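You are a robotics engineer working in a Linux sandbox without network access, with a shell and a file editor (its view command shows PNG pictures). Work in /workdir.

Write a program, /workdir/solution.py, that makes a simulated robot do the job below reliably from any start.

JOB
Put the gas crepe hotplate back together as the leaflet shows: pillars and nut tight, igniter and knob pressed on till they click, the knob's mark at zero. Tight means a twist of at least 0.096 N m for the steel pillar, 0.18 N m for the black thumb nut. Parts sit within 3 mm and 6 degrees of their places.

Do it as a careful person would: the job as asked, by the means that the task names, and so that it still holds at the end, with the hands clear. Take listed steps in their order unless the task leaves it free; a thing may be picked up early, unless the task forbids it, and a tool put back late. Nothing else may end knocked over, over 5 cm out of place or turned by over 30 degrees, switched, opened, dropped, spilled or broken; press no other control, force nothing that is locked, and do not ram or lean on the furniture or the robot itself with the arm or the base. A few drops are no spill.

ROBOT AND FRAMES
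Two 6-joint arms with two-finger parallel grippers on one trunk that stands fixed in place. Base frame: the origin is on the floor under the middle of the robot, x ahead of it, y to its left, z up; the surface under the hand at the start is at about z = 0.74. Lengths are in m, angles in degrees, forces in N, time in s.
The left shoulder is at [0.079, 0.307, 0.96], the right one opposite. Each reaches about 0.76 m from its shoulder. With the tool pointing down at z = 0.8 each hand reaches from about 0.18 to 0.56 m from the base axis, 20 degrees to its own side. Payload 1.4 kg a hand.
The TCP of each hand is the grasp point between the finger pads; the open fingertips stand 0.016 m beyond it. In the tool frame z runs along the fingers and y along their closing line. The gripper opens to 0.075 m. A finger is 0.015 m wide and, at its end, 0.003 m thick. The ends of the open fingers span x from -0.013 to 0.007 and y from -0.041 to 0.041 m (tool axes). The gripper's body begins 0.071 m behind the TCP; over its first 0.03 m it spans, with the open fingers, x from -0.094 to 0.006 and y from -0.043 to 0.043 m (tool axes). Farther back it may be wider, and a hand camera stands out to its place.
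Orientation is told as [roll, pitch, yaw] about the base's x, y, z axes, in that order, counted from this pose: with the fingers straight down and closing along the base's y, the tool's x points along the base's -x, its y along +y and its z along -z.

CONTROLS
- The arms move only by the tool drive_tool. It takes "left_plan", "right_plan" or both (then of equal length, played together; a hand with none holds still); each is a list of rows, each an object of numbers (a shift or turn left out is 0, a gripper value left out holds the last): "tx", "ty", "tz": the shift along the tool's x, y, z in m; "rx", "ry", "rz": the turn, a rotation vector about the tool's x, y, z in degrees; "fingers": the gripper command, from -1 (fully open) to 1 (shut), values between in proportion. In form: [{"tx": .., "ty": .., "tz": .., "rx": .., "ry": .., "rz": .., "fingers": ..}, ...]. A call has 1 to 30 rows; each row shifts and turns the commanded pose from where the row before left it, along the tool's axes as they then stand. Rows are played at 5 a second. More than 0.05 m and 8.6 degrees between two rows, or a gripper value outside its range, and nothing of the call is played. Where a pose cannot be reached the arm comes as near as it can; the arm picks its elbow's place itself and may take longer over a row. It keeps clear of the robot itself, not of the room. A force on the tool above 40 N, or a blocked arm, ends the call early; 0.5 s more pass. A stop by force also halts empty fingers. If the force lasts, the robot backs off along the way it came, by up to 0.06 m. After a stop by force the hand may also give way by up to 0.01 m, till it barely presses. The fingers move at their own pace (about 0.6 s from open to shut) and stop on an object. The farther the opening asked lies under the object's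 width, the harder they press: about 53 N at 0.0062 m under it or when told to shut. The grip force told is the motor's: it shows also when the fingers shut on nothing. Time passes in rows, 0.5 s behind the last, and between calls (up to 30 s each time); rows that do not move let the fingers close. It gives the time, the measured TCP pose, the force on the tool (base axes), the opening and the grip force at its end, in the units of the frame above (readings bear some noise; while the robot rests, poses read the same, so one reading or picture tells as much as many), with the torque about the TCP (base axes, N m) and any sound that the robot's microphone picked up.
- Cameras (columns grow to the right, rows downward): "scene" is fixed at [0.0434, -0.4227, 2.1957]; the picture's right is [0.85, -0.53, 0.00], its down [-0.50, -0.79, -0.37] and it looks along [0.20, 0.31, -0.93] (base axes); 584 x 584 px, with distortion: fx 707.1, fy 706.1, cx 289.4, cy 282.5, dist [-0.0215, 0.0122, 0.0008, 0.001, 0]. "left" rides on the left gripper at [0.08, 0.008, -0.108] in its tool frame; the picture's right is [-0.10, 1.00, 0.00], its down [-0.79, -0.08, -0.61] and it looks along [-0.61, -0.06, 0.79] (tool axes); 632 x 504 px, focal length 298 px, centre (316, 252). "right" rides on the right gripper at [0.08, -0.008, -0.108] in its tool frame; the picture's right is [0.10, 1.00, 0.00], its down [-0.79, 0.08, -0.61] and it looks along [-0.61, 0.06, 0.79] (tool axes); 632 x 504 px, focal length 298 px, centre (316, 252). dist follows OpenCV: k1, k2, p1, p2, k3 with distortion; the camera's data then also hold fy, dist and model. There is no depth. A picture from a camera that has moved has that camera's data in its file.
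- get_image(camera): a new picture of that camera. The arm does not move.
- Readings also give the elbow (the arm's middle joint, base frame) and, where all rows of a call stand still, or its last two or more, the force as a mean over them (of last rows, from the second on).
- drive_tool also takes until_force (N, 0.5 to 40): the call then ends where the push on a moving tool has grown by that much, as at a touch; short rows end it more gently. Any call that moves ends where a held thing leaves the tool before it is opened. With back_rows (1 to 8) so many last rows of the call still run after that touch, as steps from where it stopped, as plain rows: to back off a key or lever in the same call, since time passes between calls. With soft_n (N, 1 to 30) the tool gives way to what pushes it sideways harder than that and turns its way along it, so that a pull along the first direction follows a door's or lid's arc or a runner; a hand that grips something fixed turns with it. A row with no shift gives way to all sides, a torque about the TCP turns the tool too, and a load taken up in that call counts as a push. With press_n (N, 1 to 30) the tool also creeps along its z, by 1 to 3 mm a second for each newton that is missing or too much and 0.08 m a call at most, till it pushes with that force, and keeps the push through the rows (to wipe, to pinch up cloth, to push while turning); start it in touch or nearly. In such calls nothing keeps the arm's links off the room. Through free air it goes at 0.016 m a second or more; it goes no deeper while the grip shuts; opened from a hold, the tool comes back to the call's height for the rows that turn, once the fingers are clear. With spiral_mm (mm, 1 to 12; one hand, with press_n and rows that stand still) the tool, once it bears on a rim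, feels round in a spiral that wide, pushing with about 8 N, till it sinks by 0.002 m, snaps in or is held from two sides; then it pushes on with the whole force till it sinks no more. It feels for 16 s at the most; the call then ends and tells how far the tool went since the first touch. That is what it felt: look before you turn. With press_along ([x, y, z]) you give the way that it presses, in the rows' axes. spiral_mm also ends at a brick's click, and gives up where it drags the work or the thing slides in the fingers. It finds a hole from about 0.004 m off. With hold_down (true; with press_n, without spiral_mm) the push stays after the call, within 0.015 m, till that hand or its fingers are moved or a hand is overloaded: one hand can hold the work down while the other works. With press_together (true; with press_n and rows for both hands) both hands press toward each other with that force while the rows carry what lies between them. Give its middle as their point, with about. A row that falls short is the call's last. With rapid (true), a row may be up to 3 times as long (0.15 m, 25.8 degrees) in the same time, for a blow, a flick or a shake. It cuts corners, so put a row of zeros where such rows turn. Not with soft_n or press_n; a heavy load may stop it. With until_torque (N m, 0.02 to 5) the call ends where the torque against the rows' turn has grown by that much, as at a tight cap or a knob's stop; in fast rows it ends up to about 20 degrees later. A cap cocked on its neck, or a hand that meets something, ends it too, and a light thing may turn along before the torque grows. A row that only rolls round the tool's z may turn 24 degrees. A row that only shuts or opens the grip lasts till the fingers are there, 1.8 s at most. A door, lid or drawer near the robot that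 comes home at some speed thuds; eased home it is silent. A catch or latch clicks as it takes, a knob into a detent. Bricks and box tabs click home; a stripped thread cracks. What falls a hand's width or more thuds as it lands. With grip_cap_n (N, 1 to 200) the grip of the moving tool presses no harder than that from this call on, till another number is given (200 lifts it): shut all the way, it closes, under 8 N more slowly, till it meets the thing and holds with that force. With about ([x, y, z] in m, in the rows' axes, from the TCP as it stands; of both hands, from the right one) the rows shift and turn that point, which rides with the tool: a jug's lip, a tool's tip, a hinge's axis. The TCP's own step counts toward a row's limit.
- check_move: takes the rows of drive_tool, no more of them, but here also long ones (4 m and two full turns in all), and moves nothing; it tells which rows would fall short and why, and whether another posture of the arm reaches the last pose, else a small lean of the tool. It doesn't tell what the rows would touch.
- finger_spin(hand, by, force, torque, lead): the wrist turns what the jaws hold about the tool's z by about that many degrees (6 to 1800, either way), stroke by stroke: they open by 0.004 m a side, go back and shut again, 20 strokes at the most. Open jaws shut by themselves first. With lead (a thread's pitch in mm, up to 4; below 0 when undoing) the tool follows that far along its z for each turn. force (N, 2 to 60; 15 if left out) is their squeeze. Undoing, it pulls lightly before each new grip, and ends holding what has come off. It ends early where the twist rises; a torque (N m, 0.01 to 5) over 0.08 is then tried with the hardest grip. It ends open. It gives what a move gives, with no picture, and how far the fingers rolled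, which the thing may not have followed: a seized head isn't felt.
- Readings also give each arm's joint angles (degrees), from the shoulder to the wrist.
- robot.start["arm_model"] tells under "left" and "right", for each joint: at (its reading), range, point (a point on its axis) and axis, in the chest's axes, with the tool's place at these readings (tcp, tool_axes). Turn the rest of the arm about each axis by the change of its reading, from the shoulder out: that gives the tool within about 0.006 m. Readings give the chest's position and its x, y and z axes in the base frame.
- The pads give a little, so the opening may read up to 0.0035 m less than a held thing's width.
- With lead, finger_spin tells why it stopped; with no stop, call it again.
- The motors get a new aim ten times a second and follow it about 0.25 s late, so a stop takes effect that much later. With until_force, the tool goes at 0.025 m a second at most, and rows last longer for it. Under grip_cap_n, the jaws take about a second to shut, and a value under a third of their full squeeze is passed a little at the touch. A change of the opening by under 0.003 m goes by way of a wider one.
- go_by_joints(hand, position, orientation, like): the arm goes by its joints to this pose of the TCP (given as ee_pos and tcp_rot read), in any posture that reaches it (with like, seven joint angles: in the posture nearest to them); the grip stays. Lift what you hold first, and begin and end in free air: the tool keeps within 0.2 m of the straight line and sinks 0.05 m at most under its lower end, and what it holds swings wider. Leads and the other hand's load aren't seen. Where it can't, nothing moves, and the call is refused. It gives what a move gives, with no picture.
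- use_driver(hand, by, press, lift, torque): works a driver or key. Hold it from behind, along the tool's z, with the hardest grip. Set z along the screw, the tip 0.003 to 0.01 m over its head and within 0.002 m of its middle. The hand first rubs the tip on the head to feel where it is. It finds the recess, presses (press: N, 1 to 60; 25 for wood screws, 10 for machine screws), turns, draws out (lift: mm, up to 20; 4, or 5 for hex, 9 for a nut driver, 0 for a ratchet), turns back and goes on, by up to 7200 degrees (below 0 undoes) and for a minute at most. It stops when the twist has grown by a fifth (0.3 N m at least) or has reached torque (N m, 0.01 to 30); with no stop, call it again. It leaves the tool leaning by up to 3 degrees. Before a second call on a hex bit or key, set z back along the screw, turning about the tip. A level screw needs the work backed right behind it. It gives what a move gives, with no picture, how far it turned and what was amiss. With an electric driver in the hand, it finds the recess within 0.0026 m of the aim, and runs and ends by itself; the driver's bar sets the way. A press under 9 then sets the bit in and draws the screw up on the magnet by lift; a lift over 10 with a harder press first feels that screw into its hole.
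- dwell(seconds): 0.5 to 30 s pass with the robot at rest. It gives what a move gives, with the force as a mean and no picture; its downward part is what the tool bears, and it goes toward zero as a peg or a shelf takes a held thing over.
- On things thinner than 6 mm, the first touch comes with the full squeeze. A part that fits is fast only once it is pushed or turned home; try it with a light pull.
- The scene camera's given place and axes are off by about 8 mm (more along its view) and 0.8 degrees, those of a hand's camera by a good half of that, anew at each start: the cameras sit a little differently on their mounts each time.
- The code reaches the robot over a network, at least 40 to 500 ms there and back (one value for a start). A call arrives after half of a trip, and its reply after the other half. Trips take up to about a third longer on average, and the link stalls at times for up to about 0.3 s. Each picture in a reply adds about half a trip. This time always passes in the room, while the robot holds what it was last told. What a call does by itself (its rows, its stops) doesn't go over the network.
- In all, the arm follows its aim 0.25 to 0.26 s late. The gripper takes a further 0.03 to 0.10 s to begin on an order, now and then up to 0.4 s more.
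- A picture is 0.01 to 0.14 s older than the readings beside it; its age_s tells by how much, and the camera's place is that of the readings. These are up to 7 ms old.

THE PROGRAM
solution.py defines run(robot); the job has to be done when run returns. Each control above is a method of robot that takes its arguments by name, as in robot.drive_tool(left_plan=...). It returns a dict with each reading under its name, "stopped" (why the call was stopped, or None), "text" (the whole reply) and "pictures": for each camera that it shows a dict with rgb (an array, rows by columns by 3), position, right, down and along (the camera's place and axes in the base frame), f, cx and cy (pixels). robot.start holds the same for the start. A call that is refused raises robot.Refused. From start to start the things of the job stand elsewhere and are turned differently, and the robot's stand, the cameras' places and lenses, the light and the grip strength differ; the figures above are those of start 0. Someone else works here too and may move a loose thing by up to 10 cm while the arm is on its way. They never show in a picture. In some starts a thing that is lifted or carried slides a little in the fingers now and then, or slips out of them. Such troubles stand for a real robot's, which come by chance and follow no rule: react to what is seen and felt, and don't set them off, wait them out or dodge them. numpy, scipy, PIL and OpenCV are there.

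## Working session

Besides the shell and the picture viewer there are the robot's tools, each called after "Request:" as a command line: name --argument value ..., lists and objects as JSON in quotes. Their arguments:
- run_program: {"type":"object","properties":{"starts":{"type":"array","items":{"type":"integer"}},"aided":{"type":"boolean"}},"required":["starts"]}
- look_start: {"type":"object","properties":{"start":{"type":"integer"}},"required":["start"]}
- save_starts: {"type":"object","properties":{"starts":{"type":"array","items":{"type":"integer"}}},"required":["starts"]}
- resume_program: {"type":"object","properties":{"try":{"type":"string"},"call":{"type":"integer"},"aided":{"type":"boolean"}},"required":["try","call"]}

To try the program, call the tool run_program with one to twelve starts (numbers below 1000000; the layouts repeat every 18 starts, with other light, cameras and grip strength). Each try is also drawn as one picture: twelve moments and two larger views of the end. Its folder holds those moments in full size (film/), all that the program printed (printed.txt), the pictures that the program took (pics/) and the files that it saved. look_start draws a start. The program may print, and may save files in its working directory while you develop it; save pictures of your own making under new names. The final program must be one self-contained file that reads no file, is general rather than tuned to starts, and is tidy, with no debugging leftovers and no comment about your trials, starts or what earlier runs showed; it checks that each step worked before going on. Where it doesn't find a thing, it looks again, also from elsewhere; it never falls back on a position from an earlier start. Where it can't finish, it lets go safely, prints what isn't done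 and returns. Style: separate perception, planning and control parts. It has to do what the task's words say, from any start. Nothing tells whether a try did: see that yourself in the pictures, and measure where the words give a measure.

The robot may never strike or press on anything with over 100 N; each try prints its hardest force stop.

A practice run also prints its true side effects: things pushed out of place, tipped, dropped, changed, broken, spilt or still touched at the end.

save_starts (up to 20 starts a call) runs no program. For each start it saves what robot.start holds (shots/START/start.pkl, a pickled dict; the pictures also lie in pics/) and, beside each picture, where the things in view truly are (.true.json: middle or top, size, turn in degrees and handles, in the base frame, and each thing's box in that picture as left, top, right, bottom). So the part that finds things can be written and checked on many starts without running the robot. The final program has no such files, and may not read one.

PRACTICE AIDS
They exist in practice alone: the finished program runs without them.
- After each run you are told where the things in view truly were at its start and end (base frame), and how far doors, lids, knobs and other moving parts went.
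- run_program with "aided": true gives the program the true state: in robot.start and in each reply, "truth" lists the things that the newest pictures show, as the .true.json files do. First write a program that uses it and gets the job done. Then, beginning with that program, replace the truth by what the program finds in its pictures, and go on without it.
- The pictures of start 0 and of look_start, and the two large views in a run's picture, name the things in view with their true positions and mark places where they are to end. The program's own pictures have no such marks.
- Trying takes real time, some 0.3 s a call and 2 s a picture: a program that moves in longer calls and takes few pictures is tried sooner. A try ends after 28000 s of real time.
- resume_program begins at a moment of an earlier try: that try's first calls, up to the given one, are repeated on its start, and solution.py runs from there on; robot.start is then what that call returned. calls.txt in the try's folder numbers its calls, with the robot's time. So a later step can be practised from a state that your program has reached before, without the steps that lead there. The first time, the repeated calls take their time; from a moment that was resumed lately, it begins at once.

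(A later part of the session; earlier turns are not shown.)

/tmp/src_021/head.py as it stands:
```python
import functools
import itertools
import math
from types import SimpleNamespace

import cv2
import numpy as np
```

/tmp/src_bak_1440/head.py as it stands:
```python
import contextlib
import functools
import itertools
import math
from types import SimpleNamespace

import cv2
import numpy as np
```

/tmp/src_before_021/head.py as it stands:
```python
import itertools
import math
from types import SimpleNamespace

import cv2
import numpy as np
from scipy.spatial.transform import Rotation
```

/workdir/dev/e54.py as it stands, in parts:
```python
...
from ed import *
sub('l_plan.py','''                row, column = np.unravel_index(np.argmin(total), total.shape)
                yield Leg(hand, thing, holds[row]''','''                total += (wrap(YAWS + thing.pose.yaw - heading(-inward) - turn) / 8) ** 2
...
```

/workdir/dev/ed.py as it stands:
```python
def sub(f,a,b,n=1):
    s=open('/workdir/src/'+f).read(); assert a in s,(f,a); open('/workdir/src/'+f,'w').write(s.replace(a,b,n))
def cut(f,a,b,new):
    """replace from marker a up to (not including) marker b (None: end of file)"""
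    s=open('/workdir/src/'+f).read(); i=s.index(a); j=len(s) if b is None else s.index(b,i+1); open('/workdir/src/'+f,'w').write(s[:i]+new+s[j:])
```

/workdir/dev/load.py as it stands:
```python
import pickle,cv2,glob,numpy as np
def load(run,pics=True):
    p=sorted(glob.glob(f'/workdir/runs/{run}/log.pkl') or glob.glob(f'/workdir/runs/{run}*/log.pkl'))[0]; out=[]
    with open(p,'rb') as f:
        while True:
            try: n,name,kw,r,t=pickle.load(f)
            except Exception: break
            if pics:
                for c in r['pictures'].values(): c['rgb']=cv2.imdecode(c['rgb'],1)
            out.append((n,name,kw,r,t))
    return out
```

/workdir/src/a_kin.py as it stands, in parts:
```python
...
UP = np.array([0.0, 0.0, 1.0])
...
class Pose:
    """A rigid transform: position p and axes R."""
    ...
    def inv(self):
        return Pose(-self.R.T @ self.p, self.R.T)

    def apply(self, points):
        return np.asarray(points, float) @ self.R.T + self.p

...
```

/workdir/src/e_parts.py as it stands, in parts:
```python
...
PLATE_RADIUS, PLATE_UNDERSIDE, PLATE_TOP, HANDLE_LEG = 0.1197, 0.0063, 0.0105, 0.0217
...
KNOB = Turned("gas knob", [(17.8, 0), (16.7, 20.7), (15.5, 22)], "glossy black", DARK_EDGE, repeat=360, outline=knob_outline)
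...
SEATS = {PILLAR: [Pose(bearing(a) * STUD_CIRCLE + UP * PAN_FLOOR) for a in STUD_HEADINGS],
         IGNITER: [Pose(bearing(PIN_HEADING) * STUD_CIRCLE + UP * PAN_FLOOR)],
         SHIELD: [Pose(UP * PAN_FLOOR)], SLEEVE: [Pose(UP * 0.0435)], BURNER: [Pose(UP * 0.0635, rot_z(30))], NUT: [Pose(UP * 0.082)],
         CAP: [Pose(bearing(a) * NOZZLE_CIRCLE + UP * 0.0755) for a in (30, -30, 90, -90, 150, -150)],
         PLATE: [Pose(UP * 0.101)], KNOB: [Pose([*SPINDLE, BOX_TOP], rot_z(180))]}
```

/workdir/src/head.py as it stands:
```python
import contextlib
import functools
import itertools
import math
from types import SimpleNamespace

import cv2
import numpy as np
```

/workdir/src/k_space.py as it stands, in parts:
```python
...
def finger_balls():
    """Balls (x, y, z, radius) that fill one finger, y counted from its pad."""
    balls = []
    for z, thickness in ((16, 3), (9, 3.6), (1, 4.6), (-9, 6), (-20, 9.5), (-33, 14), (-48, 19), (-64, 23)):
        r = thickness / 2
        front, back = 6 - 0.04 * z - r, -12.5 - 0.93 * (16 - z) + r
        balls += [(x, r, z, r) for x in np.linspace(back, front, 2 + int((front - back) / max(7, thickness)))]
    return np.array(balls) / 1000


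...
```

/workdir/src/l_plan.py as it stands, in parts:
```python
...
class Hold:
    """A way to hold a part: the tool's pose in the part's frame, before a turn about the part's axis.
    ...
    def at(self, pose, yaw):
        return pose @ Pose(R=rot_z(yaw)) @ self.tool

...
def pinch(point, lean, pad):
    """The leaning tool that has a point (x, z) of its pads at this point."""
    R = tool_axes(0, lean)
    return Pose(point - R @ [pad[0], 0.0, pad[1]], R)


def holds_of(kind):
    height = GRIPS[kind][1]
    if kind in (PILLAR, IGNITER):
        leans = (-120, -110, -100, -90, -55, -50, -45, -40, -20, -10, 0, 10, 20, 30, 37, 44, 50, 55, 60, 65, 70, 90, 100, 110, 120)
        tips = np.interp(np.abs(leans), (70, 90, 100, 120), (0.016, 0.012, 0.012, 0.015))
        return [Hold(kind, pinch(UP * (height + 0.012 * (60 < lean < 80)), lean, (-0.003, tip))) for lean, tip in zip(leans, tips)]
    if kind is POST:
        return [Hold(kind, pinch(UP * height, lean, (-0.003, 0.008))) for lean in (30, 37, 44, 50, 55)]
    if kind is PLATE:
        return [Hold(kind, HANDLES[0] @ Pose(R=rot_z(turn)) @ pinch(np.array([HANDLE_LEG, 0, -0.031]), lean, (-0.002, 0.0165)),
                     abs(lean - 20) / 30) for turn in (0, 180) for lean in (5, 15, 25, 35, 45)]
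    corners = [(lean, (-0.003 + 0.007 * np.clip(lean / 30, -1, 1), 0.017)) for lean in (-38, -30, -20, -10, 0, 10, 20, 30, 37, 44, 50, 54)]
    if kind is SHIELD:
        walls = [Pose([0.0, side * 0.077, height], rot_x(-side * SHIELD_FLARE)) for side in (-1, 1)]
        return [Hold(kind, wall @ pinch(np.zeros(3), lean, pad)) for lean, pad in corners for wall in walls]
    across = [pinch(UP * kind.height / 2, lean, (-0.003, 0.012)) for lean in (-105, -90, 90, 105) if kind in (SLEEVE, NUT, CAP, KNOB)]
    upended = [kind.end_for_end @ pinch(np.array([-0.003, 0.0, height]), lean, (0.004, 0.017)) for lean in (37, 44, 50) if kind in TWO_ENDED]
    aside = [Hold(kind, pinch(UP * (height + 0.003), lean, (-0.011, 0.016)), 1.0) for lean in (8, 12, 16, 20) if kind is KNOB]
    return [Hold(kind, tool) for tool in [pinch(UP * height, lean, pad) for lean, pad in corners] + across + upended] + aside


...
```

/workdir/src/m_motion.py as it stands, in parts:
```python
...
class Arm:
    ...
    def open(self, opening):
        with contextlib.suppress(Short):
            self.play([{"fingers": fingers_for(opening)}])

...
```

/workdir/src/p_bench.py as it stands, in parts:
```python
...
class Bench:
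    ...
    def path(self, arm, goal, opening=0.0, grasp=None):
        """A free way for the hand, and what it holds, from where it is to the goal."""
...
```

```bash
cd /workdir; cat src/r_job.py; diff /tmp/src_bak_1440/k_space.py src/k_space.py
```

```text
# ======================================================================================
# The job, step by step as the leaflet lists it
# ======================================================================================

ATTEMPTS = 6

# For parts that have play on their seats: how far off (mm, degrees of tilt, degrees of turn) they may be left.
LEEWAY = {BURNER: (9.0, 9.0, 3.5), PLATE: (2.3, 1.3, 4.5), KNOB: (9.0, 9.0, 4.5)}


class Askew(Setback):
    """A part was seen to sit badly; it only has to be set anew."""


class Job:
    def __init__(self, robot):
        self.bench = Bench(robot)
        self.hands, self.part, self.body_slid = Hands(self.bench), None, False

    def choose_leg(self, kind, seat):
        """The next leg of the loose part that is easiest to bring to this seat."""
        bench, body = self.bench, self.bench.calibration.body

        def rank(thing):
            return length(thing.pose.p - (body @ seat).p) > 0.015, thing.setbacks, thing.pose.tilt > 45, length(thing.middle - body.p)

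        for _ in range(2):
            loose = [thing for thing in bench.things if thing.kind is kind and thing.seat is None]
            for thing in sorted(loose, key=rank):
                leg = Route(bench.linkages, thing, body @ seat, bench.space, bench.border).first_leg()
                if leg:
                    return leg
            bench.things = [thing for thing in bench.things if thing not in loose]
            bench.search(kind, loose[0].middle if loose else None)
        raise Setback(f"no {kind.name} is within reach")

    def carry(self, kind, seat):
        """Takes a loose part to this seat, or to a stop on its way there."""
        hands, leg = self.hands, self.choose_leg(kind, seat)
        thing = self.part = leg.thing
        dbg("==", kind.name, leg.hand, leg.final, "drag" * leg.hold.drags, "cost %.1f" % leg.cost, "lean %.0f/%.0f" % tuple(angle_between(leg.hold.at(p, leg.yaw).R[:, 2], -UP) for p in (thing.pose, leg.goal)), thing.pose.p * 1000, "" if leg.final else leg.goal.p * 1000)  #DBG
        if leg.hold.drags:
            hands.drag(leg)
            if length(self.bench.find_anew(thing).middle - thing.middle) > 0.02:
                self.bench.shunned.append(hands.focus)
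            return
        fallen = thing.pose.tilt > 45
        hands.pick(leg)
        goal = hands.place(leg.goal, leg.final)
        if leg.final and kind in (IGNITER, KNOB):
            hands.click(goal)
        hands.release()
        thing.pose, thing.seat = (goal, seat) if leg.final else (goal, None)
        self.bench.calibration.bare &= not (leg.final and kind is SHIELD)
        self.bench.shunned.clear()
        if kind is KNOB and fallen and not goal.lies:
            self.bench.find_anew(thing)

    def approve(self, thing):
        """Takes a part as fast if it is seen to sit well; else it is to be set anew."""
        seen = self.hands.check(thing)
        shift, tilt, turn = LEEWAY.get(thing.kind, (5.0, math.inf, math.inf))
        off = seen.minus(thing.pose)
        thing.fast = length(off[:3]) < shift and length(off[3:5]) < tilt and abs(off[5]) < turn
        if not thing.fast:
            thing.pose, thing.seat = seen, None
            raise Askew(f"the {thing.kind.name} sits askew")
        if thing.kind in LEEWAY:
            thing.pose = seen if thing.kind is PLATE else Pose(thing.pose.p, rot_z(seen.yaw))

    def tighten(self, thing):
        """Screws a part tight; if it is then seen to stand proud of its seat, it is screwed on."""
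        for _ in range(2):
            self.hands.screw(thing)
            thing.pose = self.bench.calibration.body @ thing.seat
            proud = self.hands.check(thing).minus(thing.pose)[2]
            if proud < 2.3:
                break
            thing.screwed = max(0.0, THREADS[thing.kind][0] - 360 * proud)
        else:
            print(f"A {thing.kind.name} will not turn further, but seems to stand {proud:.0f} mm proud.")

    def burner_turn(self):
        """The leg that turns the burner back if it has crept round under the nut, else None."""
        bench, burner, view = self.bench, self.bench.seated(BURNER), self.bench.arm.picture()
        if burner is None: return None  #DBG
        bench.sight(bench.arm, view)
        turn = (bench.calibration.body.yaw + burner.seat.yaw - self.hands.see_burner(view, 5.0).yaw + 30) % 60 - 30
        return plan_burner_turn(bench.linkages, burner, turn, bench.space) if abs(turn) > LEEWAY[BURNER][2] else None

    def fasten(self, thing):
        """Makes a threaded part tight, the nut with the burner straight under it."""
        self.tighten(thing)
        for _ in range(3 if thing.kind is NUT else 0):
            if self.burner_turn() is None:
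                break
            self.hands.slacken(thing)
            for _ in range(3):
                leg = self.burner_turn()
                if leg is None:
                    break
                dbg("== turn burner", leg.hand, leg.goal.minus(leg.thing.pose), leg.cost)  #DBG
                self.hands.turn_burner(leg)
            self.tighten(thing)
        thing.fast = True

    def clear_hand(self):
        """Gets the hand clear after a setback; what it holds is put down on the table."""
        bench, hands = self.bench, self.hands
        arm, grasp = bench.arm, hands.grasp
        if grasp and grasp.firm and grasp.thing.seat is None:
            grasp.bear(0.0)
            space = bench.space.without(grasp.thing)
            goal = plan_put_down(arm.linkage, grasp.thing.kind, grasp.in_tool, grasp.hold.opening, space, bench.border) or grasp.origin
            hands.place(goal, False)
            hands.release()
            grasp.thing.pose = goal
        elif grasp:
            hands.release()
        else:
            hands.let_go(arm, arm.opening + 0.012 * arm.squeezing)

    def recover(self, trouble):
        """Clears the hand, and looks for the part that has gone astray or else at the body."""
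        bench, hands, grasp = self.bench, self.hands, self.hands.grasp
        if bench.busy is None or not bench.things or isinstance(trouble, Askew):
            return
        lost = grasp.thing if grasp and not grasp.firm else getattr(trouble, "thing", None)
        if hands.focus and (grasp or not lost):
            bench.shunned.append(hands.focus)
        if self.part:
            self.part.setbacks += 1
        hands.focus = None
        self.clear_hand()
        if lost not in bench.things or lost.seat is not None:
            bench.locate_body(bench.busy)
        if lost in bench.things and lost.seat is not None:
            hands.check(lost)
        elif lost in bench.things:
            bench.find_anew(lost).setbacks = lost.setbacks - 1
        elif grasp and grasp.thing.seat is None and grasp.thing.kind in TWO_ENDED:
            bench.examine(grasp.thing)

    def mount(self, kind, seat):
        """Brings a part of this kind to its seat and fastens it."""
        bench = self.bench
        for _ in range(5):
            if not any(thing.seat is seat for thing in bench.things):
                self.carry(kind, seat)
        thing = next((thing for thing in bench.things if thing.seat is seat), None)
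        if thing is None:
            raise Setback(f"a {kind.name} does not get to its seat")
        if kind in THREADS:
            self.fasten(thing)
        else:
            self.approve(thing)

    def draw_body_near(self):
        """Slides the body a little nearer if a stud is too far off to screw a pillar on."""
        leg = plan_body_shift(self.bench.linkages, self.bench.calibration.body, self.bench.space)
        if leg and not self.body_slid:
            dbg("== body", leg.hand, leg.cost, (leg.goal.p - leg.thing.pose.p) * 1000)  #DBG
            self.hands.slide_body(leg)
            self.body_slid = True
            self.bench.locate_body(leg.hand, 3, 3)

    def insist(self, step, *details):
        """Does a step; after a setback it clears up and tries anew."""
        trouble, self.bench.body_checked = None, False
        self.bench.shunned.clear()
        for _ in range(ATTEMPTS):
            try:
                if trouble:
                    self.recover(trouble)
                return step(*details)
            except Setback as setback:
                dbg("!!", setback)  #DBG
                trouble = setback
            except Exception:  #DBG
                import traceback; dbg("!! BUG", traceback.format_exc()); break  #DBG
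        dbg("!! GIVE UP"); DBG.failed.append(details and details[0].name)  #DBG
        if len(DBG.failed) >= 2 or self.bench.robot.t > DBG.limit: raise Setback("dev stop")  #DBG
        try: self.clear_hand()  #DBG
        except Exception as e: dbg("!! recover", repr(e))  #DBG
        return  #DBG
        raise trouble

    def work(self):
        self.insist(self.bench.survey)
        dev_plan(self)  #DBG
        self.insist(self.draw_body_near)
        for kind, seats in SEATS.items():
            if kind in DBG.skip: continue  #DBG
            for seat in seats:
                if self.bench.robot.t > DBG.limit: raise Setback("dev time")  #DBG
                self.insist(self.mount, kind, seat)
        self.bench.park(self.bench.busy)

    def give_up(self, trouble):
        """Lets go safely and tells what is left to do."""
        for step in (self.clear_hand, lambda: self.bench.park(self.bench.busy)):
            try:
                if self.bench.busy:
                    step()
            except Setback as setback:
                print(f"While clearing up: {setback}.")
        done = [thing.kind for thing in self.bench.things if thing.seat is not None and thing.fast]
        left = [f"{len(seats) - done.count(kind)} x {kind.name}" for kind, seats in SEATS.items() if done.count(kind) < len(seats)]
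        print(f"Not finished, because {trouble}. Still to be fitted: {', '.join(left) or 'nothing'}.")


def run(robot):
    job = Job(robot)
    try:
        job.work()
        print("The hotplate is put together.")
    except Setback as trouble:
        job.give_up(trouble)
14c14
<         front, back = 6 - 0.04 * z - r, -12 - 0.66 * (16 - z) + r
---
>         front, back = 6 - 0.04 * z - r, -12.5 - 0.93 * (16 - z) + r
31c31,32
< def gripper_balls(opening):
---
> def gripper_balls(opening, shut=None):
>     """Balls that fill a hand, and the room that the broad parts of its fingers take once they are shut to a width."""
32a34,35
>     if shut is not None:
>         finger = np.r_[finger, FINGER_BALLS[FINGER_BALLS[:, 2] < 0] + [0, shut / 2, 0, 0]]
105c108
<     """The pose, drawn in as far as the elbow needs and pushed out from the robot's own parts.
---
>     """The pose, leaned as far as the wrist needs, drawn in as far as the elbow needs and pushed out from the robot's own parts.
111,113c114,119
<     for _ in range(100):
<         if linkage.joints(pose)[2] < bend:
<             pose = pose.shifted(unit((arm_base(hand) - pose.p) * [1, 1, 0]) * 0.001)
---
>     for _ in range(150):
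>         q = linkage.joints(pose)
>         if q[3] > linkage.limits(q)[1][3] - 0.8:
>             pose = leaned_out(hand, pose, 0.25)
>         elif q[2] < bend:
>             pose = pose.shifted(outward(hand, pose.p) * -0.001)
123c129
<     a, b = clamped(linkage.joints(first)), clamped(linkage.joints(last))
---
>     a, b = linkage.clamped(linkage.joints(first)), linkage.clamped(linkage.joints(last))
137c143
<     middle = linkage.pose(clamped((linkage.joints(first) + linkage.joints(last)) / 2))
---
>     middle = linkage.pose(linkage.clamped((linkage.joints(first) + linkage.joints(last)) / 2))
175c181
<         if joint_margin(q) > 5 and q[2] > LEAST_BEND and pose.p[2] > space.table + floor:
---
>         if linkage.margin(q) > 5 and q[2] > LEAST_BEND and pose.p[2] > space.table + floor:
```

```bash
cd /workdir; grep -n "SPINDLE" src/e_parts.py | head -3; for s in 200 201 202 203 204 205 206 207 208 209 210 211; do echo "== $s (L$((s%18)))"; awk '/== gas knob/{f=1} f' runs/024_start$s/trace.txt | grep -E "== gas|over|press|check|!!|lower" | cut -c1-150 | head -12; done
```

```text
198:                              Drum(0.0035, BOX_TOP, SPINDLE_TOP, SPINDLE)]
235:         PLATE: [Pose(UP * 0.101)], KNOB: [Pose([*SPINDLE, BOX_TOP], rot_z(180))]}
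== 200 (L2)
1545 2942s == gas knob left True  cost 2.3 lean 30/30 [457.  158.9 740.5]  
1561 2973s over [-0.1  0.5 14.5  0.1 -0.1  0.1] q [34.1 42.6 86.5 23.4 97.4 15.6] 
1562 2975s lower 5.5 [ 3.1  0.7 10.4 -0.2 -0.3  0.1]  
1564 2978s lower -1.8 [ 2.2 -0.6  1.2 -0.1 -0.4 -0. ]  
1565 2980s lower -7.8 [ 2.3 -0.4 -0.8 -0.1 -0.4  0.1] snap 
1570 2987s check True 0.53/43 [-0.1 -0.2 -0.4  0.  -0.   1. ]  #225
== 201 (L3)
743 1690s == gas knob right True  cost 1.5 lean 20/20 [317.5 165.1 740.5]  
761 1728s over [ 0.3 -0.  16.6 -0.1  0.   0.2] q [ 47.6  41.2  84.1  38.1 108.   41.5] 
762 1730s lower 7.6 [ 0.9 -0.3  9.5 -0.1 -0.1  0.1]  
763 1732s lower 0.5 [ 0.7  0.5  3.8  0.1 -0.2  0.2]  
764 1733s lower -5.2 [ 0.9  0.1  0.1  0.1 -0.3  0.2]  
769 1740s check True 0.47/42 [-0.   0.  -0.7 -0.   0.  -0.2]  #162
== 202 (L4)
777 1887s == gas knob left True  cost 4.3 lean 20/20 [309.2 128.8 742.3]  
792 1919s over [ 0.4  0.2 16.5  0.2 -0.1  0.1] q [ 52.8  33.6  96.4  32.9 105.3  52.1] 
793 1921s lower 7.5 [ 0.2 -1.9 11.7 -0.3 -0.4  0. ]  
795 1925s lower 1.1 [ 1.5 -0.7  9.9 -0.1 -0.4  0. ]  
797 1929s lower -1.3 [ 1.3 -0.3  0.1 -0.  -0.2  0.2]  
798 1931s lower -8.9 [ 1.9 -0.3 -1.5  0.1 -0.5  0.2] snap 
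803 1938s check True 0.62/57 [ 0.5  0.   0.5 -0.   0.  -0.2]  #167
== 203 (L5)
606 1421s == gas knob left True  cost 31.5 lean 0/0 [263.  296.6 740.6]  
608 1429s !! a gas knob is not where it was 
732 1660s !! a gas knob is not to be found 
837 1860s !! a gas knob is not to be found 
940 2059s !! a gas knob is not to be found 
1043 2258s !! a gas knob is not to be found 
1146 2455s !! a gas knob is not to be found 
1146 2455s !! GIVE UP 
== 204 (L6)
661 1660s == gas knob left False  cost 4.1 lean 0/0 [282.2 348.1 741.5] [440.  540.  741.5] 
676 1693s over [ 0.5  0.1  5.3  0.1  0.  -0. ] q [-36.7  51.4  79.3  49.2  93.   79. ] 
677 1695s lower -3.7 [ 1.   0.5  0.1  0.  -0.2 -0. ]  
678 1697s lower -8.9 [ 1.3  0.  -0.4 -0.  -0.4 -0.1]  
682 1704s == gas knob left True  cost 1.6 lean 20/20 [440.  540.  741.5]  
699 1741s over [ 0.3 -0.7 16.2 -0.1 -0.1 -0.2] q [ 25.9   3.9 140.   16.2  99.2  17.5] 
700 1743s lower 7.2 [ 0.9 -0.3 10.7 -0.1 -0.2  0.2]  
701 1745s lower 1.7 [ 0.4 -0.2  2.8  0.1 -0.1  0.3]  
702 1747s lower -6.2 [ 1.   0.4 -0.9  0.1 -0.1  0.4] snap 
707 1755s check True 0.53/41 [-0.   0.1 -0.6  0.  -0.   1.4]  #159
== 205 (L7)
665 1808s == gas knob left False  cost 7.6 lean 20/20 [232.9 172.3 740.8] [440.  540.  740.8] 
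682 1854s over [ 0.4 -0.4  5.5 -0.1 -0.1 -0.1] q [-43.9  64.5  59.8  66.7  71.1  62.4] 
683 1856s lower -3.5 [ 2.   0.9  2.3  0.2 -0.4 -0.1]  
687 1864s == gas knob left True  cost 4.5 lean 20/20 [440.  540.  740.8]  
703 1905s over [-0.7 -0.2 16.2  0.  -0.1 -0. ] q [ 45.2  16.3 124.5  25.7 103.4  40.9] 
704 1907s lower 7.2 [ 0.6 -1.4 10.9 -0.1 -0.2 -0.1]  
705 1909s lower 1.9 [ 1.1 -1.1 10.4 -0.1 -0.3 -0. ]  
707 1913s lower -1.9 [ 0.8 -0.9  0.2 -0.1 -0.2  0.1]  
708 1915s lower -8.8 [ 1.2 -0.8 -1.   0.1 -0.   0.1] snap 
713 1923s check True 0.54/43 [ 0.   0.2 -0.6  0.  -0.   2.2] tru [ 0.5  2.4 -0.6] T0 Y-90 z40 #155
== 206 (L8)
== 207 (L9)
698 1870s == gas knob left False  cost 3.8 lean 0/0 [298.6  77.9 740.3] [480.  460.  740.3] 
713 1911s over [ 0.5 -0.5  4.6 -0.2  0.  -0.1] q [-26.4  52.9  77.   51.5  88.7  84.7] 
714 1913s lower -4.4 [ 0.6  0.8 -0.5  0.2 -0.1 -0.1]  
715 1915s lower -9.5 [ 1.6  0.8 -0.4  0.2 -0.1 -0.1]  
719 1923s == gas knob left True  cost 1.3 lean 20/20 [480.  460.  740.3]  
736 1965s over [-0.7  0.1 15.1  0.   0.1 -0.2] q [ 50.7  35.8  93.7  37.5 104.7  49.5] 
737 1967s lower 6.1 [ 1.1 -0.4 11.4 -0.3 -0.1  0.1]  
741 1977s lower -1.5 [ 0.9 -1.1  2.  -0.2 -0.4  0.1]  
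742 1979s lower -7.0 [ 1.8 -0.3 -0.8  0.1 -0.4  0.1] snap 
743 1981s   pressed [ 0.3 -0.9 -1.1  0.  -0.2  0.1] snap 
747 1987s check True 0.57/57 [ 0.3  0.3 -0.7  0.   0.   2.8] tru [ 0.8 -0.2 -0.7] T0 Y-88 z40 #159
== 208 (L10)
641 1470s == gas knob left True  cost 1.3 lean 20/20 [283.6 112.6 740.5]  
656 1498s over [-0.   0.7 15.1  0.1  0.2 -0.2] q [ 43.3  26.6 109.7  29.2 106.2  40.9] 
657 1500s lower 6.1 [ 0.7  0.   8.3 -0.1 -0.1  0.3]  
658 1502s lower -0.7 [ 0.7 -0.6  2.3 -0.1 -0.2  0.2]  
659 1504s lower -6.7 [ 0.9 -0.6  0.2 -0.1 -0.2  0.2]  
661 1507s press 4 [ 0.2 -0.3 -0.9 -0.1  0.   0.2] snap 
665 1512s check True 0.47/41 [-0.  -0.  -0.5  0.  -0.   0.9]  #141
== 209 (L11)
688 1638s == gas knob left False  cost 5.8 lean 20/20 [230.5 196.4 742.6] [440.  540.  742.5] 
704 1672s over [ 0.2 -0.4  3.1  0.1 -0.  -0.1] q [-44.5  58.8  71.4  54.2  71.7  74.8] 
705 1674s lower -5.9 [ 1.5  0.6  2.  -0.4 -0.3  0.2]  
709 1680s == gas knob left True  cost 2.7 lean 20/20 [440.  540.  742.5]  
729 1725s over [ 0.5 -0.2 15.9  0.2 -0.   0. ] q [ 46.1  17.5 122.1  24.  105.2  43. ] 
730 1727s lower 6.9 [ 1.6 -0.3  8.5  0.1 -0.1  0.1]  
731 1729s lower -0.5 [ 0.6 -1.1  0.6  0.1 -0.4  0.3]  
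732 1731s lower -8.4 [ 0.7 -1.3 -0.9 -0.2 -0.5 -0.1] snap 
737 1738s check True 0.64/41 [ 0.1  0.3 -0.5 -0.  -0.   2.8] tru [ 0.6 -0.5 -0.5] T0 Y-91 z40 #156
== 210 (L12)
1215 2785s == gas knob left False  cost 3.8 lean 0/0 [285.8 370.  740.5] [440.  540.  741.7] 
1229 2815s over [ 0.4 -0.   4.6  0.  -0.2  0.2] q [-26.9  50.6  81.2  51.8  89.  -98.9] 
1230 2817s lower -4.4 [ 0.6  0.4 -1.   0.1 -0.1  0.2]  
1231 2819s lower -10.0 [ 1.9 -0.1 -1.6  0.4 -0.2 -0.1]  
1235 2826s == gas knob left True  cost 1.3 lean 20/20 [440.  540.  741.7]  
1251 2859s over [-0.5  0.1 16.1  0.2 -0.  -0. ] q [ 27.1   7.5 136.3  20.4  99.4  23.5] 
1252 2861s lower 7.1 [ 1.4 -0.2  8.5  0.1 -0.2 -0.1]  
1253 2863s lower -0.5 [ 1.6  0.   0.6 -0.  -0.3  0.1]  
1254 2865s lower -8.4 [ 1.8  0.  -1.1  0.1 -0.3 -0.3] snap 
1259 2873s check True 0.61/41 [ 0.   0.3 -0.7  0.  -0.   2. ]  #160
== 211 (L13)
```

```bash
cd /workdir/dev; grep -n "^SPINDLE\|SPINDLE *=\|SPINDLE," ../src/e_parts.py | head -3; cat > z45.py <<'EOF'
from common import *
import pickle
np.set_printoptions(precision=1,suppress=True,linewidth=220)
S=SEATS[KNOB][0]; print(S.p*1000)
for lean in (20,30):
    T=Hold(KNOB,pinch(UP*0.006,lean,(-0.003+0.007*np.clip(lean/30,-1,1),0.017))).at(S,180)
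    for y in (0.0175,0.0235,.03,.04):
        x=-math.sqrt(PLATE_RADIUS**2-y*y)*np.sign(-S.p[0])
        print(lean,y,T.inv().apply([x,y,0.101+PLATE_TOP])*1000)
for s in (201,202,204,205,207,208,209,210):
    log=pickle.load(open('/workdir/runs/024_start%d/log.pkl'%s,'rb'))
    o=[]
    for e in log:
        r=e.get('reply') if isinstance(e,dict) else e[-1]
        try: tr=r.get('truth')
        except Exception: tr=None
        if tr:
            for t in tr:
                if t['name']=='baking plate' and t['foot_top_z'][0]>.83: o.append(np.r_[np.array(t['centre'])*1000,t['yaw'],t['tilt']])
    o=np.array(o); 
    u=[o[0]]
    for a in o[1:]:
        if np.abs(a-u[-1]).max()>.05: u.append(a)
    print(s,len(o),*u[-3:])
EOF
python3 z45.py; cat rec.py | head -40
```

```text
235:         PLATE: [Pose(UP * 0.101)], KNOB: [Pose([*SPINDLE, BOX_TOP], rot_z(180))]}
[-150.    0.   40.]
20 0.0175 [-50.4  17.5 -33.7]
20 0.0235 [-51.4  23.5 -33.4]
20 0.03 [-52.8  30.  -32.9]
20 0.04 [-55.7  40.  -31.8]
30 0.0175 [-56.1  17.5 -23.9]
30 0.0235 [-57.   23.5 -23.4]
30 0.03 [-58.3  30.  -22.7]
30 0.04 [-60.9  40.  -21.1]
import pickle, time as _time, os
class Rec:
    """development wrapper: logs every call and reply; can replay the calls of an earlier try first"""
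    def __init__(s,robot,replay=None,upto=0):
        s._r=robot; s.start=robot.start; s.Refused=robot.Refused; s._f=open('log.pkl','wb'); s.n=0; s.t=0; s.truth=[]; s.old=[]; s.upto=upto
        if replay:
            with open(replay,'rb') as f:
                while True:
                    try: e=pickle.load(f)
                    except Exception: break
                    if e[1]!='note' and e[0]<=upto: s.old.append(e)
            for e in s.old:
                for c in e[3]['pictures'].values(): c['rgb']=cv2.imdecode(c['rgb'],1)
            s.start=s.old[0][3]
        s._put('start',{},s.start)
    def _put(s,name,kw,r):
        s.t=r.get('time_s',s.t); s.truth=r.get('truth',s.truth)
        r=dict(r); r.pop('arm_model',None)
        r['pictures']={c:{**p,'rgb':cv2.imencode('.png',p['rgb'])[1]} for c,p in r.get('pictures',{}).items()}
        pickle.dump((s.n,name,kw,r,_time.time()),s._f); s._f.flush()
    def note(s,**kw): s._put('note',kw,{})
    def __getattr__(s,name):
        f=getattr(s._r,name)
        def g(**kw):
            s.n+=1
            if s.n<=s.upto:
                e=s.old[s.n]; assert e[1]==name,(s.n,e[1],name)
                s._put(name,e[2],e[3])
                if 'refused' in e[3]: raise s.Refused(e[3]['refused'])
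                return e[3]
            try: r=f(**kw)
            except s.Refused as e: s._put(name,kw,{'refused':str(e)}); raise
            s._put(name,kw,r); return r
        return gTraceback (most recent call last):
  File "/workdir/dev/z45.py", line 14, in <module>
    r=e.get('reply') if isinstance(e,dict) else e[-1]
                                                ~^^^^
TypeError: 'int' object is not subscriptable
```

```bash
cd /workdir/dev; cat > z45.py <<'EOF'
from common import *
import pickle
np.set_printoptions(precision=1,suppress=True,linewidth=220)
def entries(f):
    with open(f,'rb') as f:
        while True:
            try: yield pickle.load(f)
            except Exception: return
for s in (201,202,204,205,207,208,209,210):
    o=[]
    for e in entries('/workdir/runs/024_start%d/log.pkl'%s):
        for t in e[3].get('truth') or []:
            if t['name']=='baking plate' and t['foot_top_z'][0]>.83: o.append(np.r_[e[0],np.array(t['centre'])*1000,t['yaw'],t['tilt']])
    o=np.array(o); 
    u=[o[0]]
    for a in o[1:]:
        if np.abs(a-u[-1])[1:].max()>.05: u.append(a)
    print(s,len(o),*u[-3:],o[-1][0])
EOF
python3 z45.py; sed -n 1,12p <(awk '/== gas knob/{f=1} f' ../runs/024_start203/trace.txt | cut -c1-170); grep -n "gas knob" ../runs/024_start203/trace.txt | head -3; ls ../runs/024_start203
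```

```text
201 49 [733. 544.  26. 867. -90.   0.] [735. 547.  26. 864. -89.   0.] [736. 546.  27. 863. -89.   0.] 770.0
202 92 [770. 495. -23. 863. -90.   0.] [798. 495. -23. 864. -90.   0.] [800. 495. -23. 863. -90.   0.] 804.0
204 69 [651. 463. 188. 867. -93.   0.] [653. 464. 188. 864. -93.   0.] [654. 464. 188. 863. -93.   0.] 708.0
205 70 [658. 446.  76. 864. -90.   0.] [661. 446.  77. 864. -90.   0.] [662. 446.  77. 863. -90.   0.] 714.0
207 71 [688. 495. -24. 865. -90.   0.] [690. 495. -25. 864. -90.   0.] [691. 495. -24. 863. -89.   0.] 748.0
208 46 [631. 500.  48. 866. -91.   0.] [633. 500.  49. 864. -91.   0.] [634. 501.  50. 863. -91.   0.] 666.0
209 71 [678. 463.  68. 867.  89.   0.] [680. 462.  66. 864.  89.   0.] [681. 462.  67. 863.  89.   0.] 738.0
210 67 [1205.  462.  178.  866.  -91.    0.] [1207.  461.  178.  864.  -91.    0.] [1208.  461.  178.  863.  -91.    0.] 1260.0
606 1421s == gas knob left True  cost 31.5 lean 0/0 [263.  296.6 740.6]  
608 1429s watch 0.01/57 [ 2.  -0.2 -0.   0.   0.  -0.1] tru [275.   31.7 740. ] T0 Y-45 z-740 #131
608 1429s !! a gas knob is not where it was 
633 1467s fallen [489.8 332.  858.4] T9 c0.29 s0.31 m0.17 
633 1467s fallen [504.1 329.6 853.7] T88 c0.29 s0.30 m0.16 
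633 1467s fallen [495.3 327.9 860.2] T86 c0.28 s0.32 m0.17 
633 1467s fallen [148.9 190.1 762.1] T92 c0.28 s0.05 m0.03 
633 1467s fallen [303.3 159.8 807.3] T90 c0.27 s0.31 m0.16 
633 1467s fallen [141.6 186.6 758.2] T90 c0.27 s0.06 m0.03 
633 1467s fallen [328.6  50.3 813.1] T86 c0.26 s0.18 m0.09 
633 1467s fallen [303.8 159.8 801.7] T90 c0.26 s0.29 m0.15 
633 1467s fallen [325.6  52.9 822.3] T84 c0.26 s0.14 m0.07 
383:606 1421s == gas knob left True  cost 31.5 lean 0/0 [263.  296.6 740.6]  
385:608 1429s !! a gas knob is not where it was 
404:732 1660s !! a gas knob is not to be found 
calls.txt
dbg
film
film.png
found.pkl
log.pkl
pics
printed.txt
solution.py
trace.txt
```

```bash
cd /workdir/dev; cat > z46.py <<'EOF'
from common import *
import pickle
np.set_printoptions(precision=1,suppress=True,linewidth=220)
def entries(f):
    with open(f,'rb') as f:
        while True:
            try: yield pickle.load(f)
            except Exception: return
E=list(entries('/workdir/runs/024_start203/log.pkl'))
last=None
for e in E:
    for t in e[3].get('truth') or []:
        if t['name']=='gas knob':
            a=np.r_[np.array(t['centre'])*1000,t['yaw'],t['tilt']]
            if last is None or np.abs(a-last).max()>1.5: print(e[0],a); n=e[0]
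            last=a
EOF
python3 z46.py | head; grep -n "==" ../runs/024_start203/trace.txt | cut -c1-130 | head -30
```

```text
0 [266. 299. 751. 176.   0.]
476 [265. 295. 751. 175.   0.]
477 [265. 293. 751. 175.   0.]
479 [262. 288. 751. 168.   0.]
481 [274. 286. 774. 168.   1.]
482 [-14. 285.  28. -60.   8.]
483 [ -6. 268.  11. -45.   0.]
8:71 135s == steel pillar left True  cost 0.0 lean 0/0 [262.2 448.9 740.6]  
38:119 289s == steel pillar left True  cost 0.2 lean 10/10 [179.2 473.7 740.6]  
68:164 437s == steel pillar left True  cost 0.0 lean 0/0 [160.5 550.4 740.6]  
98:208 579s == white igniter left True  cost 2.4 lean 20/20 [187.4 336.5 740.6]  
116:230 617s == blue drip shield left True  cost 1.1 lean 8/8 [ 466.3 -148.1  740.6]  
151:274 698s == copper sleeve left True  cost 0.5 lean 0/0 [ 251.2 -133.9  740.6]  
176:306 753s == star burner right True  cost 1.5 lean 30/30 [ 292.2 -247.4  740.6]  
197:336 808s == black thumb nut right True  cost 1.1 lean 20/20 [ 444.  -296.2  740.6]  
235:396 1030s == brass flame cap left True  cost 0.0 lean 0/0 [311.3 -55.1 740.6]  
255:420 1074s == brass flame cap right True  cost 1.6 lean 30/30 [582.9 -30.  740.6]  
274:444 1119s == brass flame cap left True  cost 0.7 lean 20/20 [225.1 -72.7 740.6]  
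293:470 1172s == brass flame cap left True  cost 2.7 lean 38/38 [171.  286.4 740.6]  
308:499 1220s == brass flame cap left True  cost 1.5 lean 30/30 [195.3 279.7 741.1]  
327:521 1258s == brass flame cap right True  cost 1.9 lean 30/30 [ 181.2 -246.2  740.6]  
347:547 1307s == brass flame cap right True  cost 0.8 lean 20/20 [ 623.  -284.9  740.6]  
366:572 1355s == baking plate left True  cost 0.9 lean 18/18 [414.1 461.2 740.6]  
383:606 1421s == gas knob left True  cost 31.5 lean 0/0 [263.  296.6 740.6]  
```

```bash
cd /workdir/dev; cat >> z46.py <<'EOF'
print('---')
for e in E:
    if 473<=e[0]<=482 and e[1]!='note' and 'left_ee_pos' in e[3]:
        r=e[3]; T=Pose(np.array(r['left_ee_pos']),tcp_axes(r['left_tcp_rot'])) if 'tcp_axes' in globals() else None
        cap=[t for t in r.get('truth',[]) if t['name']=='brass flame cap' and abs(t['centre'][0]-.171)<.02]
        print(e[0],e[1],np.array(r['left_ee_pos'])*1000,r['left_tcp_rot'],r['left_width'],[t['centre'] for t in cap])
EOF
python3 z46.py | tail -11; sed -n 293,300p ../runs/024_start203/trace.txt | cut -c1-150; grep -n "^def \|^class " ../src/a_kin.py
```

```text
481 [274. 286. 774. 168.   1.]
482 [-14. 285.  28. -60.   8.]
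483 [ -6. 268.  11. -45.   0.]
---
473 drive_tool [193.9 290.5 802.2] [-1.5, 37.4, -6.3] 0.0367 [[0.174, 0.287, 0.748]]
475 drive_tool [176.2 292.5 768.7] [-0.1, 37.9, -5.4] 0.0367 [[0.174, 0.287, 0.748]]
476 drive_tool [173.1 290.1 759.8] [-1.6, 37.8, -5.9] 0.0367 [[0.174, 0.288, 0.748]]
477 drive_tool [173.8 289.2 758.4] [-1.8, 37.5, -6.1] 0.0373 [[0.174, 0.288, 0.748]]
479 drive_tool [173.4 288.8 758. ] [-2.2, 37.6, -6.4] 0.026 [[0.174, 0.287, 0.748]]
481 drive_tool [184.9 287.9 780.3] [-2.9, 36.8, -7.0] 0.026 [[0.186, 0.286, 0.77]]
482 drive_tool [183.7 288.3 910. ] [-3.5, 36.5, -7.8] 0.0003 []
470 1172s == brass flame cap left True  cost 2.7 lean 38/38 [171.  286.4 740.6]  
472 1177s watch 0.95/52 [-1.  -0.7 -0.9 -0.   0.1  0. ] tru [ 0.   1.9 -1. ] T0 Y87 z0 #85
474 1180s watch 0.95/52 [ 0.1 -0.5 -0.4 -0.   0.   0. ] tru [ 0.1  1.4 -1.4] T0 Y87 z0 #86
477 1188s down [-0.9 -0.7 -2.4 -0.2  0.   0.1] q [  4.5  42.4 128.8  46.3  89.2  -1.3] 
478 1188s centre 0.79/44 [-0.1  0.1 -0.8 -0.  -0.   0. ] #87
479 1190s grip 26.0 32.6 
480 1190s in hand 0.87|0.87/27 [ 0.3  0.2 -0.1 -0.   0.   0. ]  apart 0.0 rise -0.1 #88
481 1192s lifted [11.5 -0.8 -7.9 -0.8 -0.8 -0.2] [0.5, 0.4, -1.0] 
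20:def rot_x(deg):
25:def rot_y(deg):
30:def rot_z(deg):
35:def rot_vec(deg):
40:def vec_of(R):
49:def unit(v):
54:def length(v):
58:def wrap(deg, period=360.0):
62:def heading(v):
66:def bearing(deg):
70:def angle_between(a, b):
74:def turn_onto(a, b):
79:class Pose:
128:def arm_base(hand):
132:def outward(hand, point):
137:def leaned_out(hand, pose, deg):
142:def nearest_hand(point):
146:def forward(hand, q):
157:def inverse(hand, tool):
177:class Linkage:
220:def read_pose(reply, hand):
225:def tool_axes(yaw, lean=0.0):
```

```bash
cd /workdir/dev; python3 - <<'EOF'
import sys; sys.path.insert(0,'/workdir/dev')
from ed import *
sub('k_space.py','''    for z, thickness in ((16, 3), (9, 3.6), (1, 4.6), (-9, 6), (-20, 9.5), (-33, 14), (-48, 19), (-64, 23)):
        r = thickness / 2
        front, back = 6 - 0.04 * z - r, -12.5 - 0.93 * (16 - z) + r
''','''    for z, rear, thickness in ((16, 12, 3), (9, 17, 3.6), (1, 22, 4.6), (-9, 29, 6), (-20, 36, 9.5), (-33, 45, 14), (-48, 69, 19), (-64, 88, 23)):
        r = thickness / 2
        front, back = 6 - 0.04 * z - r, r - rear
''')
EOF
python3 z44.py 5 0 1 6 11 | grep -v "^   r"; python3 z43.py 5 0 1 6 11 3 4 7 12 13
```

```text
5 [250.8 135.  781.1] 179
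   l 0 0@130 m48 g-10.0 o25 | 10@180 m38 g-3.2 o8 | 15@180 m34 g1.4 o-2 | 20@160 m28 g-4.1 o-11 | 25@120 m24 g-9.9 o-13 | 30@110 m21 g-8.2 o-0 | 37@110 m15 g-6.3 o-6
   l 0.003 0@140 m46 g-8.0 o25 | 10@180 m36 g-0.6 o8 | 15@180 m32 g2.8 o-3 | 20@240 m10 g-7.2 o-12 | 25@110 m23 g-6.4 o-2 | 30@110 m18 g-4.4 o-6 | 37@110 m13 g-1.4 o-11
0 [283.5  71.2 780.5] 177
   l 0 0@130 m43 g-10.0 o49 | 10@180 m48 g-3.2 o12 | 15@180 m51 g1.4 o-0 | 20@160 m44 g-4.1 o-11 | 25@140 m38 g-7.7 o-10 | 30@130 m32 g-6.9 o-1 | 37@130 m25 g-1.1 o-6
   l 0.003 0@140 m44 g-8.0 o41 | 10@180 m49 g-0.6 o8 | 15@180 m49 g2.8 o-3 | 20@140 m40 g-1.6 o-8 | 25@130 m35 g-1.4 o-5 | 30@120 m30 g-1.5 o11 | 37@110 m26 g-1.4 o22
1 [285.3 177.4 780.8] -180
   l 0 0@130 m48 g-10.0 o49 | 10@180 m39 g-3.2 o13 | 15@180 m34 g1.4 o1 | 20@200 m32 g-4.1 o-10 | 25@140 m24 g-7.7 o-11 | 30@230 m27 g-6.9 o-4 | 37@230 m21 g-1.1 o-9
   l 0.003 0@140 m47 g-8.0 o40 | 10@180 m37 g-0.6 o9 | 15@180 m32 g2.8 o-3 | 20@220 m35 g-1.6 o-9 | 25@230 m28 g-1.4 o-7 | 30@240 m13 g-1.5 o7 | 37@110 m18 g-1.4 o22
6 [314.2 190.2 781.8] 177
   l 0 0@130 m49 g-10.0 o74 | 10@180 m44 g-3.2 o33 | 15@180 m39 g1.4 o20 | 20@180 m34 g4.7 o9 | 25@180 m29 g5.0 o-2 | 30@150 m23 g-0.1 o3 | 37@220 m33 g2.8 o1
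   l 0.003 0@140 m50 g-8.0 o63 | 10@180 m41 g-0.6 o25 | 15@180 m36 g2.8 o12 | 20@160 m30 g2.4 o1 | 25@140 m26 g1.2 o11 | 30@130 m23 g0.1 o22 | 37@110 m26 g-1.4 o53
11 [306.7  69.9 782. ] 178
   l 0 0@130 m40 g-10.0 o67 | 10@180 m46 g-3.2 o27 | 15@180 m48 g1.4 o15 | 20@180 m50 g4.7 o3 | 25@160 m43 g0.1 o-6 | 30@150 m37 g-0.1 o-6 | 37@140 m29 g2.8 o-0
   l 0.003 0@140 m41 g-8.0 o57 | 10@180 m47 g-0.6 o21 | 15@180 m49 g2.8 o7 | 20@150 m45 g2.3 o1 | 25@140 m39 g1.2 o2 | 30@130 m33 g0.1 o13 | 37@110 m30 g-1.4 o45
5 [250.8 135.  781.1]
   right 5 0 cost 36.1 sight 34.1 [-101.1   -7.8  115.7] g4.7 o5.7
   right 5 350 cost 36.5 sight 34.0 [-100.9    9.8  115.7] g4.7 o1.7
0 [283.5  71.2 780.5]
   left 0 70 cost 9.0 sight 4.0 [ -5.2   8.6 159.9] g5.0 o2.3
   left 1 70 cost 9.0 sight 5.3 [-12.6 -11.6 159.3] g3.1 o5.0
   right 2 300 cost 12.1 sight 8.2 [-26.4  30.1 153.9] g4.1 o3.6
   right 3 310 cost 15.5 sight 13.2 [-45.9  42.5 144.5] g3.2 o4.9
1 [285.3 177.4 780.8]
   left 0 290 cost 6.5 sight 2.0 [  9.5  -3.2 159.9] g5.0 o7.8
   left 1 290 cost 7.7 sight 2.9 [  2.2  17.  159.3] g3.1 o10.2
   right 10 240 cost 13.5 sight 8.9 [ 65.7 129.4  28.7] g4.9 o4.2
   right 11 250 cost 16.7 sight 12.4 [ 42.6 140.   18.5] g2.5 o18.5
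6 [314.2 190.2 781.8]
   left 6 180 cost 1.2 sight 0.0 [116.2  -7.8  96.9] g4.7 o8.8
   left 21 180 cost 2.7 sight 0.0 [121.5  -7.8 103.3] g3.4 o8.8
   right 22 210 cost 4.5 sight 0.0 [106.9  70.7  95. ] g2.3 o3.7
   right 22 200 cost 6.3 sight 0.0 [117.5  51.1  95. ] g2.4 o-1.0
11 [306.7  69.9 782. ]
   left 6 180 cost 2.3 sight 0.0 [116.2  -7.8  96.9] g4.7 o3.0
   left 21 180 cost 3.5 sight 0.0 [121.5  -7.8 103.3] g3.4 o4.1
   right 6 180 cost 2.3 sight 0.0 [116.4   7.8  97.3] g4.7 o3.0
   right 21 180 cost 3.5 sight 0.0 [121.6   7.8 103.7] g3.4 o4.1
3 [397.9  25.9 781. ]
   left 6 180 cost 1.0 sight 0.0 [116.2  -7.8  96.9] g4.7 o89.0
   left 7 190 cost 1.3 sight 0.1 [127.6  14.6  76.5] g5.4 o73.9
   right 6 180 cost 1.0 sight 0.0 [116.4   7.8  97.3] g4.7 o89.0
   right 7 180 cost 1.3 sight 0.1 [128.4   7.8  76.9] g5.4 o74.9
4 [338.  -21.7 782.7]
   left 6 180 cost 1.0 sight 0.0 [116.2  -7.8  96.9] g4.7 o31.3
   left 7 170 cost 1.3 sight 0.1 [124.9 -30.   76.5] g5.4 o14.0
   right 6 180 cost 1.0 sight 0.0 [116.4   7.8  97.3] g4.7 o31.3
   right 7 170 cost 1.3 sight 0.1 [127.8 -14.6  76.9] g5.4 o14.0
7 [301.   74.  780.6]
   left 6 180 cost 4.1 sight 0.0 [116.2  -7.8  96.9] g4.7 o-2.0
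   left 21 180 cost 4.9 sight 0.0 [121.5  -7.8 103.3] g3.4 o-0.2
   right 6 180 cost 4.1 sight 0.0 [116.4   7.8  97.3] g4.7 o-2.0
   right 21 180 cost 4.9 sight 0.0 [121.6   7.8 103.7] g3.4 o-0.2
12 [320.5 180.5 780.3]
   left 6 180 cost 1.0 sight 0.0 [116.2  -7.8  96.9] g4.7 o14.3
   left 21 180 cost 2.5 sight 0.0 [121.5  -7.8 103.3] g3.4 o13.3
   right 22 210 cost 3.4 sight 0.0 [106.9  70.7  95. ] g2.3 o10.4
   right 7 200 cost 4.1 sight 0.1 [118.   51.3  76.9] g4.5 o-0.8
13 [394.6 -95.5 781.2]
   left 6 180 cost 1.0 sight 0.0 [116.2  -7.8  96.9] g4.7 o85.6
   left 7 190 cost 1.3 sight 0.1 [127.6  14.6  76.5] g5.4 o70.7
   right 6 180 cost 1.0 sight 0.0 [116.4   7.8  97.3] g4.7 o85.6
   right 7 180 cost 1.3 sight 0.1 [128.4   7.8  76.9] g5.4 o71.4
```

```bash
cd /workdir/dev; cat /tmp/p14_old_a.txt /tmp/p14_old_b.txt | awk '{print $1, $(NF-1)}' | sort -n | tr '\n' ' '; python3 - <<'EOF'
import sys; sys.path.insert(0,'/workdir/dev')
from ed import *
sub('l_plan.py','pinch(UP * (height + 0.003), lean, (-0.011, 0.016)), 1.0) for lean in (8, 12, 16, 20)','pinch(UP * (height + 0.004), lean, (-0.010, 0.016)), 1.0) for lean in (12, 14, 16)')
EOF
echo; python3 z43.py 5 0 1 7
```

```text
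0 kno:l0/0(12.3)>l30/30(9.8) 1 kno:l38/38(7.6) 2 kno:l20/20(1.4) 3 kno:r20/20(1.3) 4 kno:l20/20(1.7) 5 kno:l0/0(30.4) 6 kno:l20/20(1.5) 7 kno:l20/20(7.6)>l20/20(4.4) 8 kno:l0/0(3.8)>l20/20(1.3) 9 kno:l0/0(3.8)>l20/20(1.3) 10 kno:r20/20(1.3) 11 kno:l20/20(5.7)>l20/20(2.6) 12 kno:l20/20(1.3) 13 kno:l20/20(1.3) 14 kno:l0/0(3.8)>l20/20(1.3) 15 kno:l20/20(1.5) 16 kno:l20/20(1.3) 17 kno:r20/20(1.3) 
5 [250.8 135.  781.1]
   left 19 180 cost 4.2 sight 0.0 [113.6  -7.8 112.7] g1.9 o5.0
   left 19 190 cost 4.5 sight 0.0 [113.3  12.  112.7] g1.6 o5.0
   right 19 180 cost 4.2 sight 0.0 [113.7   7.8 113.2] g1.9 o5.0
   right 19 190 cost 4.5 sight 0.0 [110.7  27.5 113.2] g1.6 o5.0
0 [283.5  71.2 780.5]
   left 19 180 cost 4.2 sight 0.0 [113.6  -7.8 112.7] g1.9 o5.1
   left 19 170 cost 4.6 sight 0.0 [110.6 -27.4 112.7] g1.6 o5.0
   right 19 180 cost 4.2 sight 0.0 [113.7   7.8 113.2] g1.9 o5.1
   right 19 170 cost 4.6 sight 0.0 [113.4 -12.  113.2] g1.6 o5.0
1 [285.3 177.4 780.8]
   left 19 180 cost 4.0 sight 0.0 [113.6  -7.8 112.7] g1.9 o5.9
   left 19 190 cost 4.4 sight 0.0 [113.3  12.  112.7] g1.6 o5.6
   right 20 190 cost 4.9 sight 0.0 [114.1  28.1 109.2] g3.1 o0.9
   right 20 180 cost 5.4 sight 0.0 [117.3   7.8 109.2] g3.3 o1.1
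7 [301.   74.  780.6]
   left 20 180 cost 3.1 sight 0.0 [117.2  -7.8 108.7] g3.3 o6.9
   left 20 170 cost 3.2 sight 0.0 [114.  -28.1 108.7] g3.1 o6.3
   right 20 180 cost 3.1 sight 0.0 [117.3   7.8 109.2] g3.3 o6.9
   right 20 170 cost 3.2 sight 0.0 [116.9 -12.7 109.2] g3.1 o6.3
```

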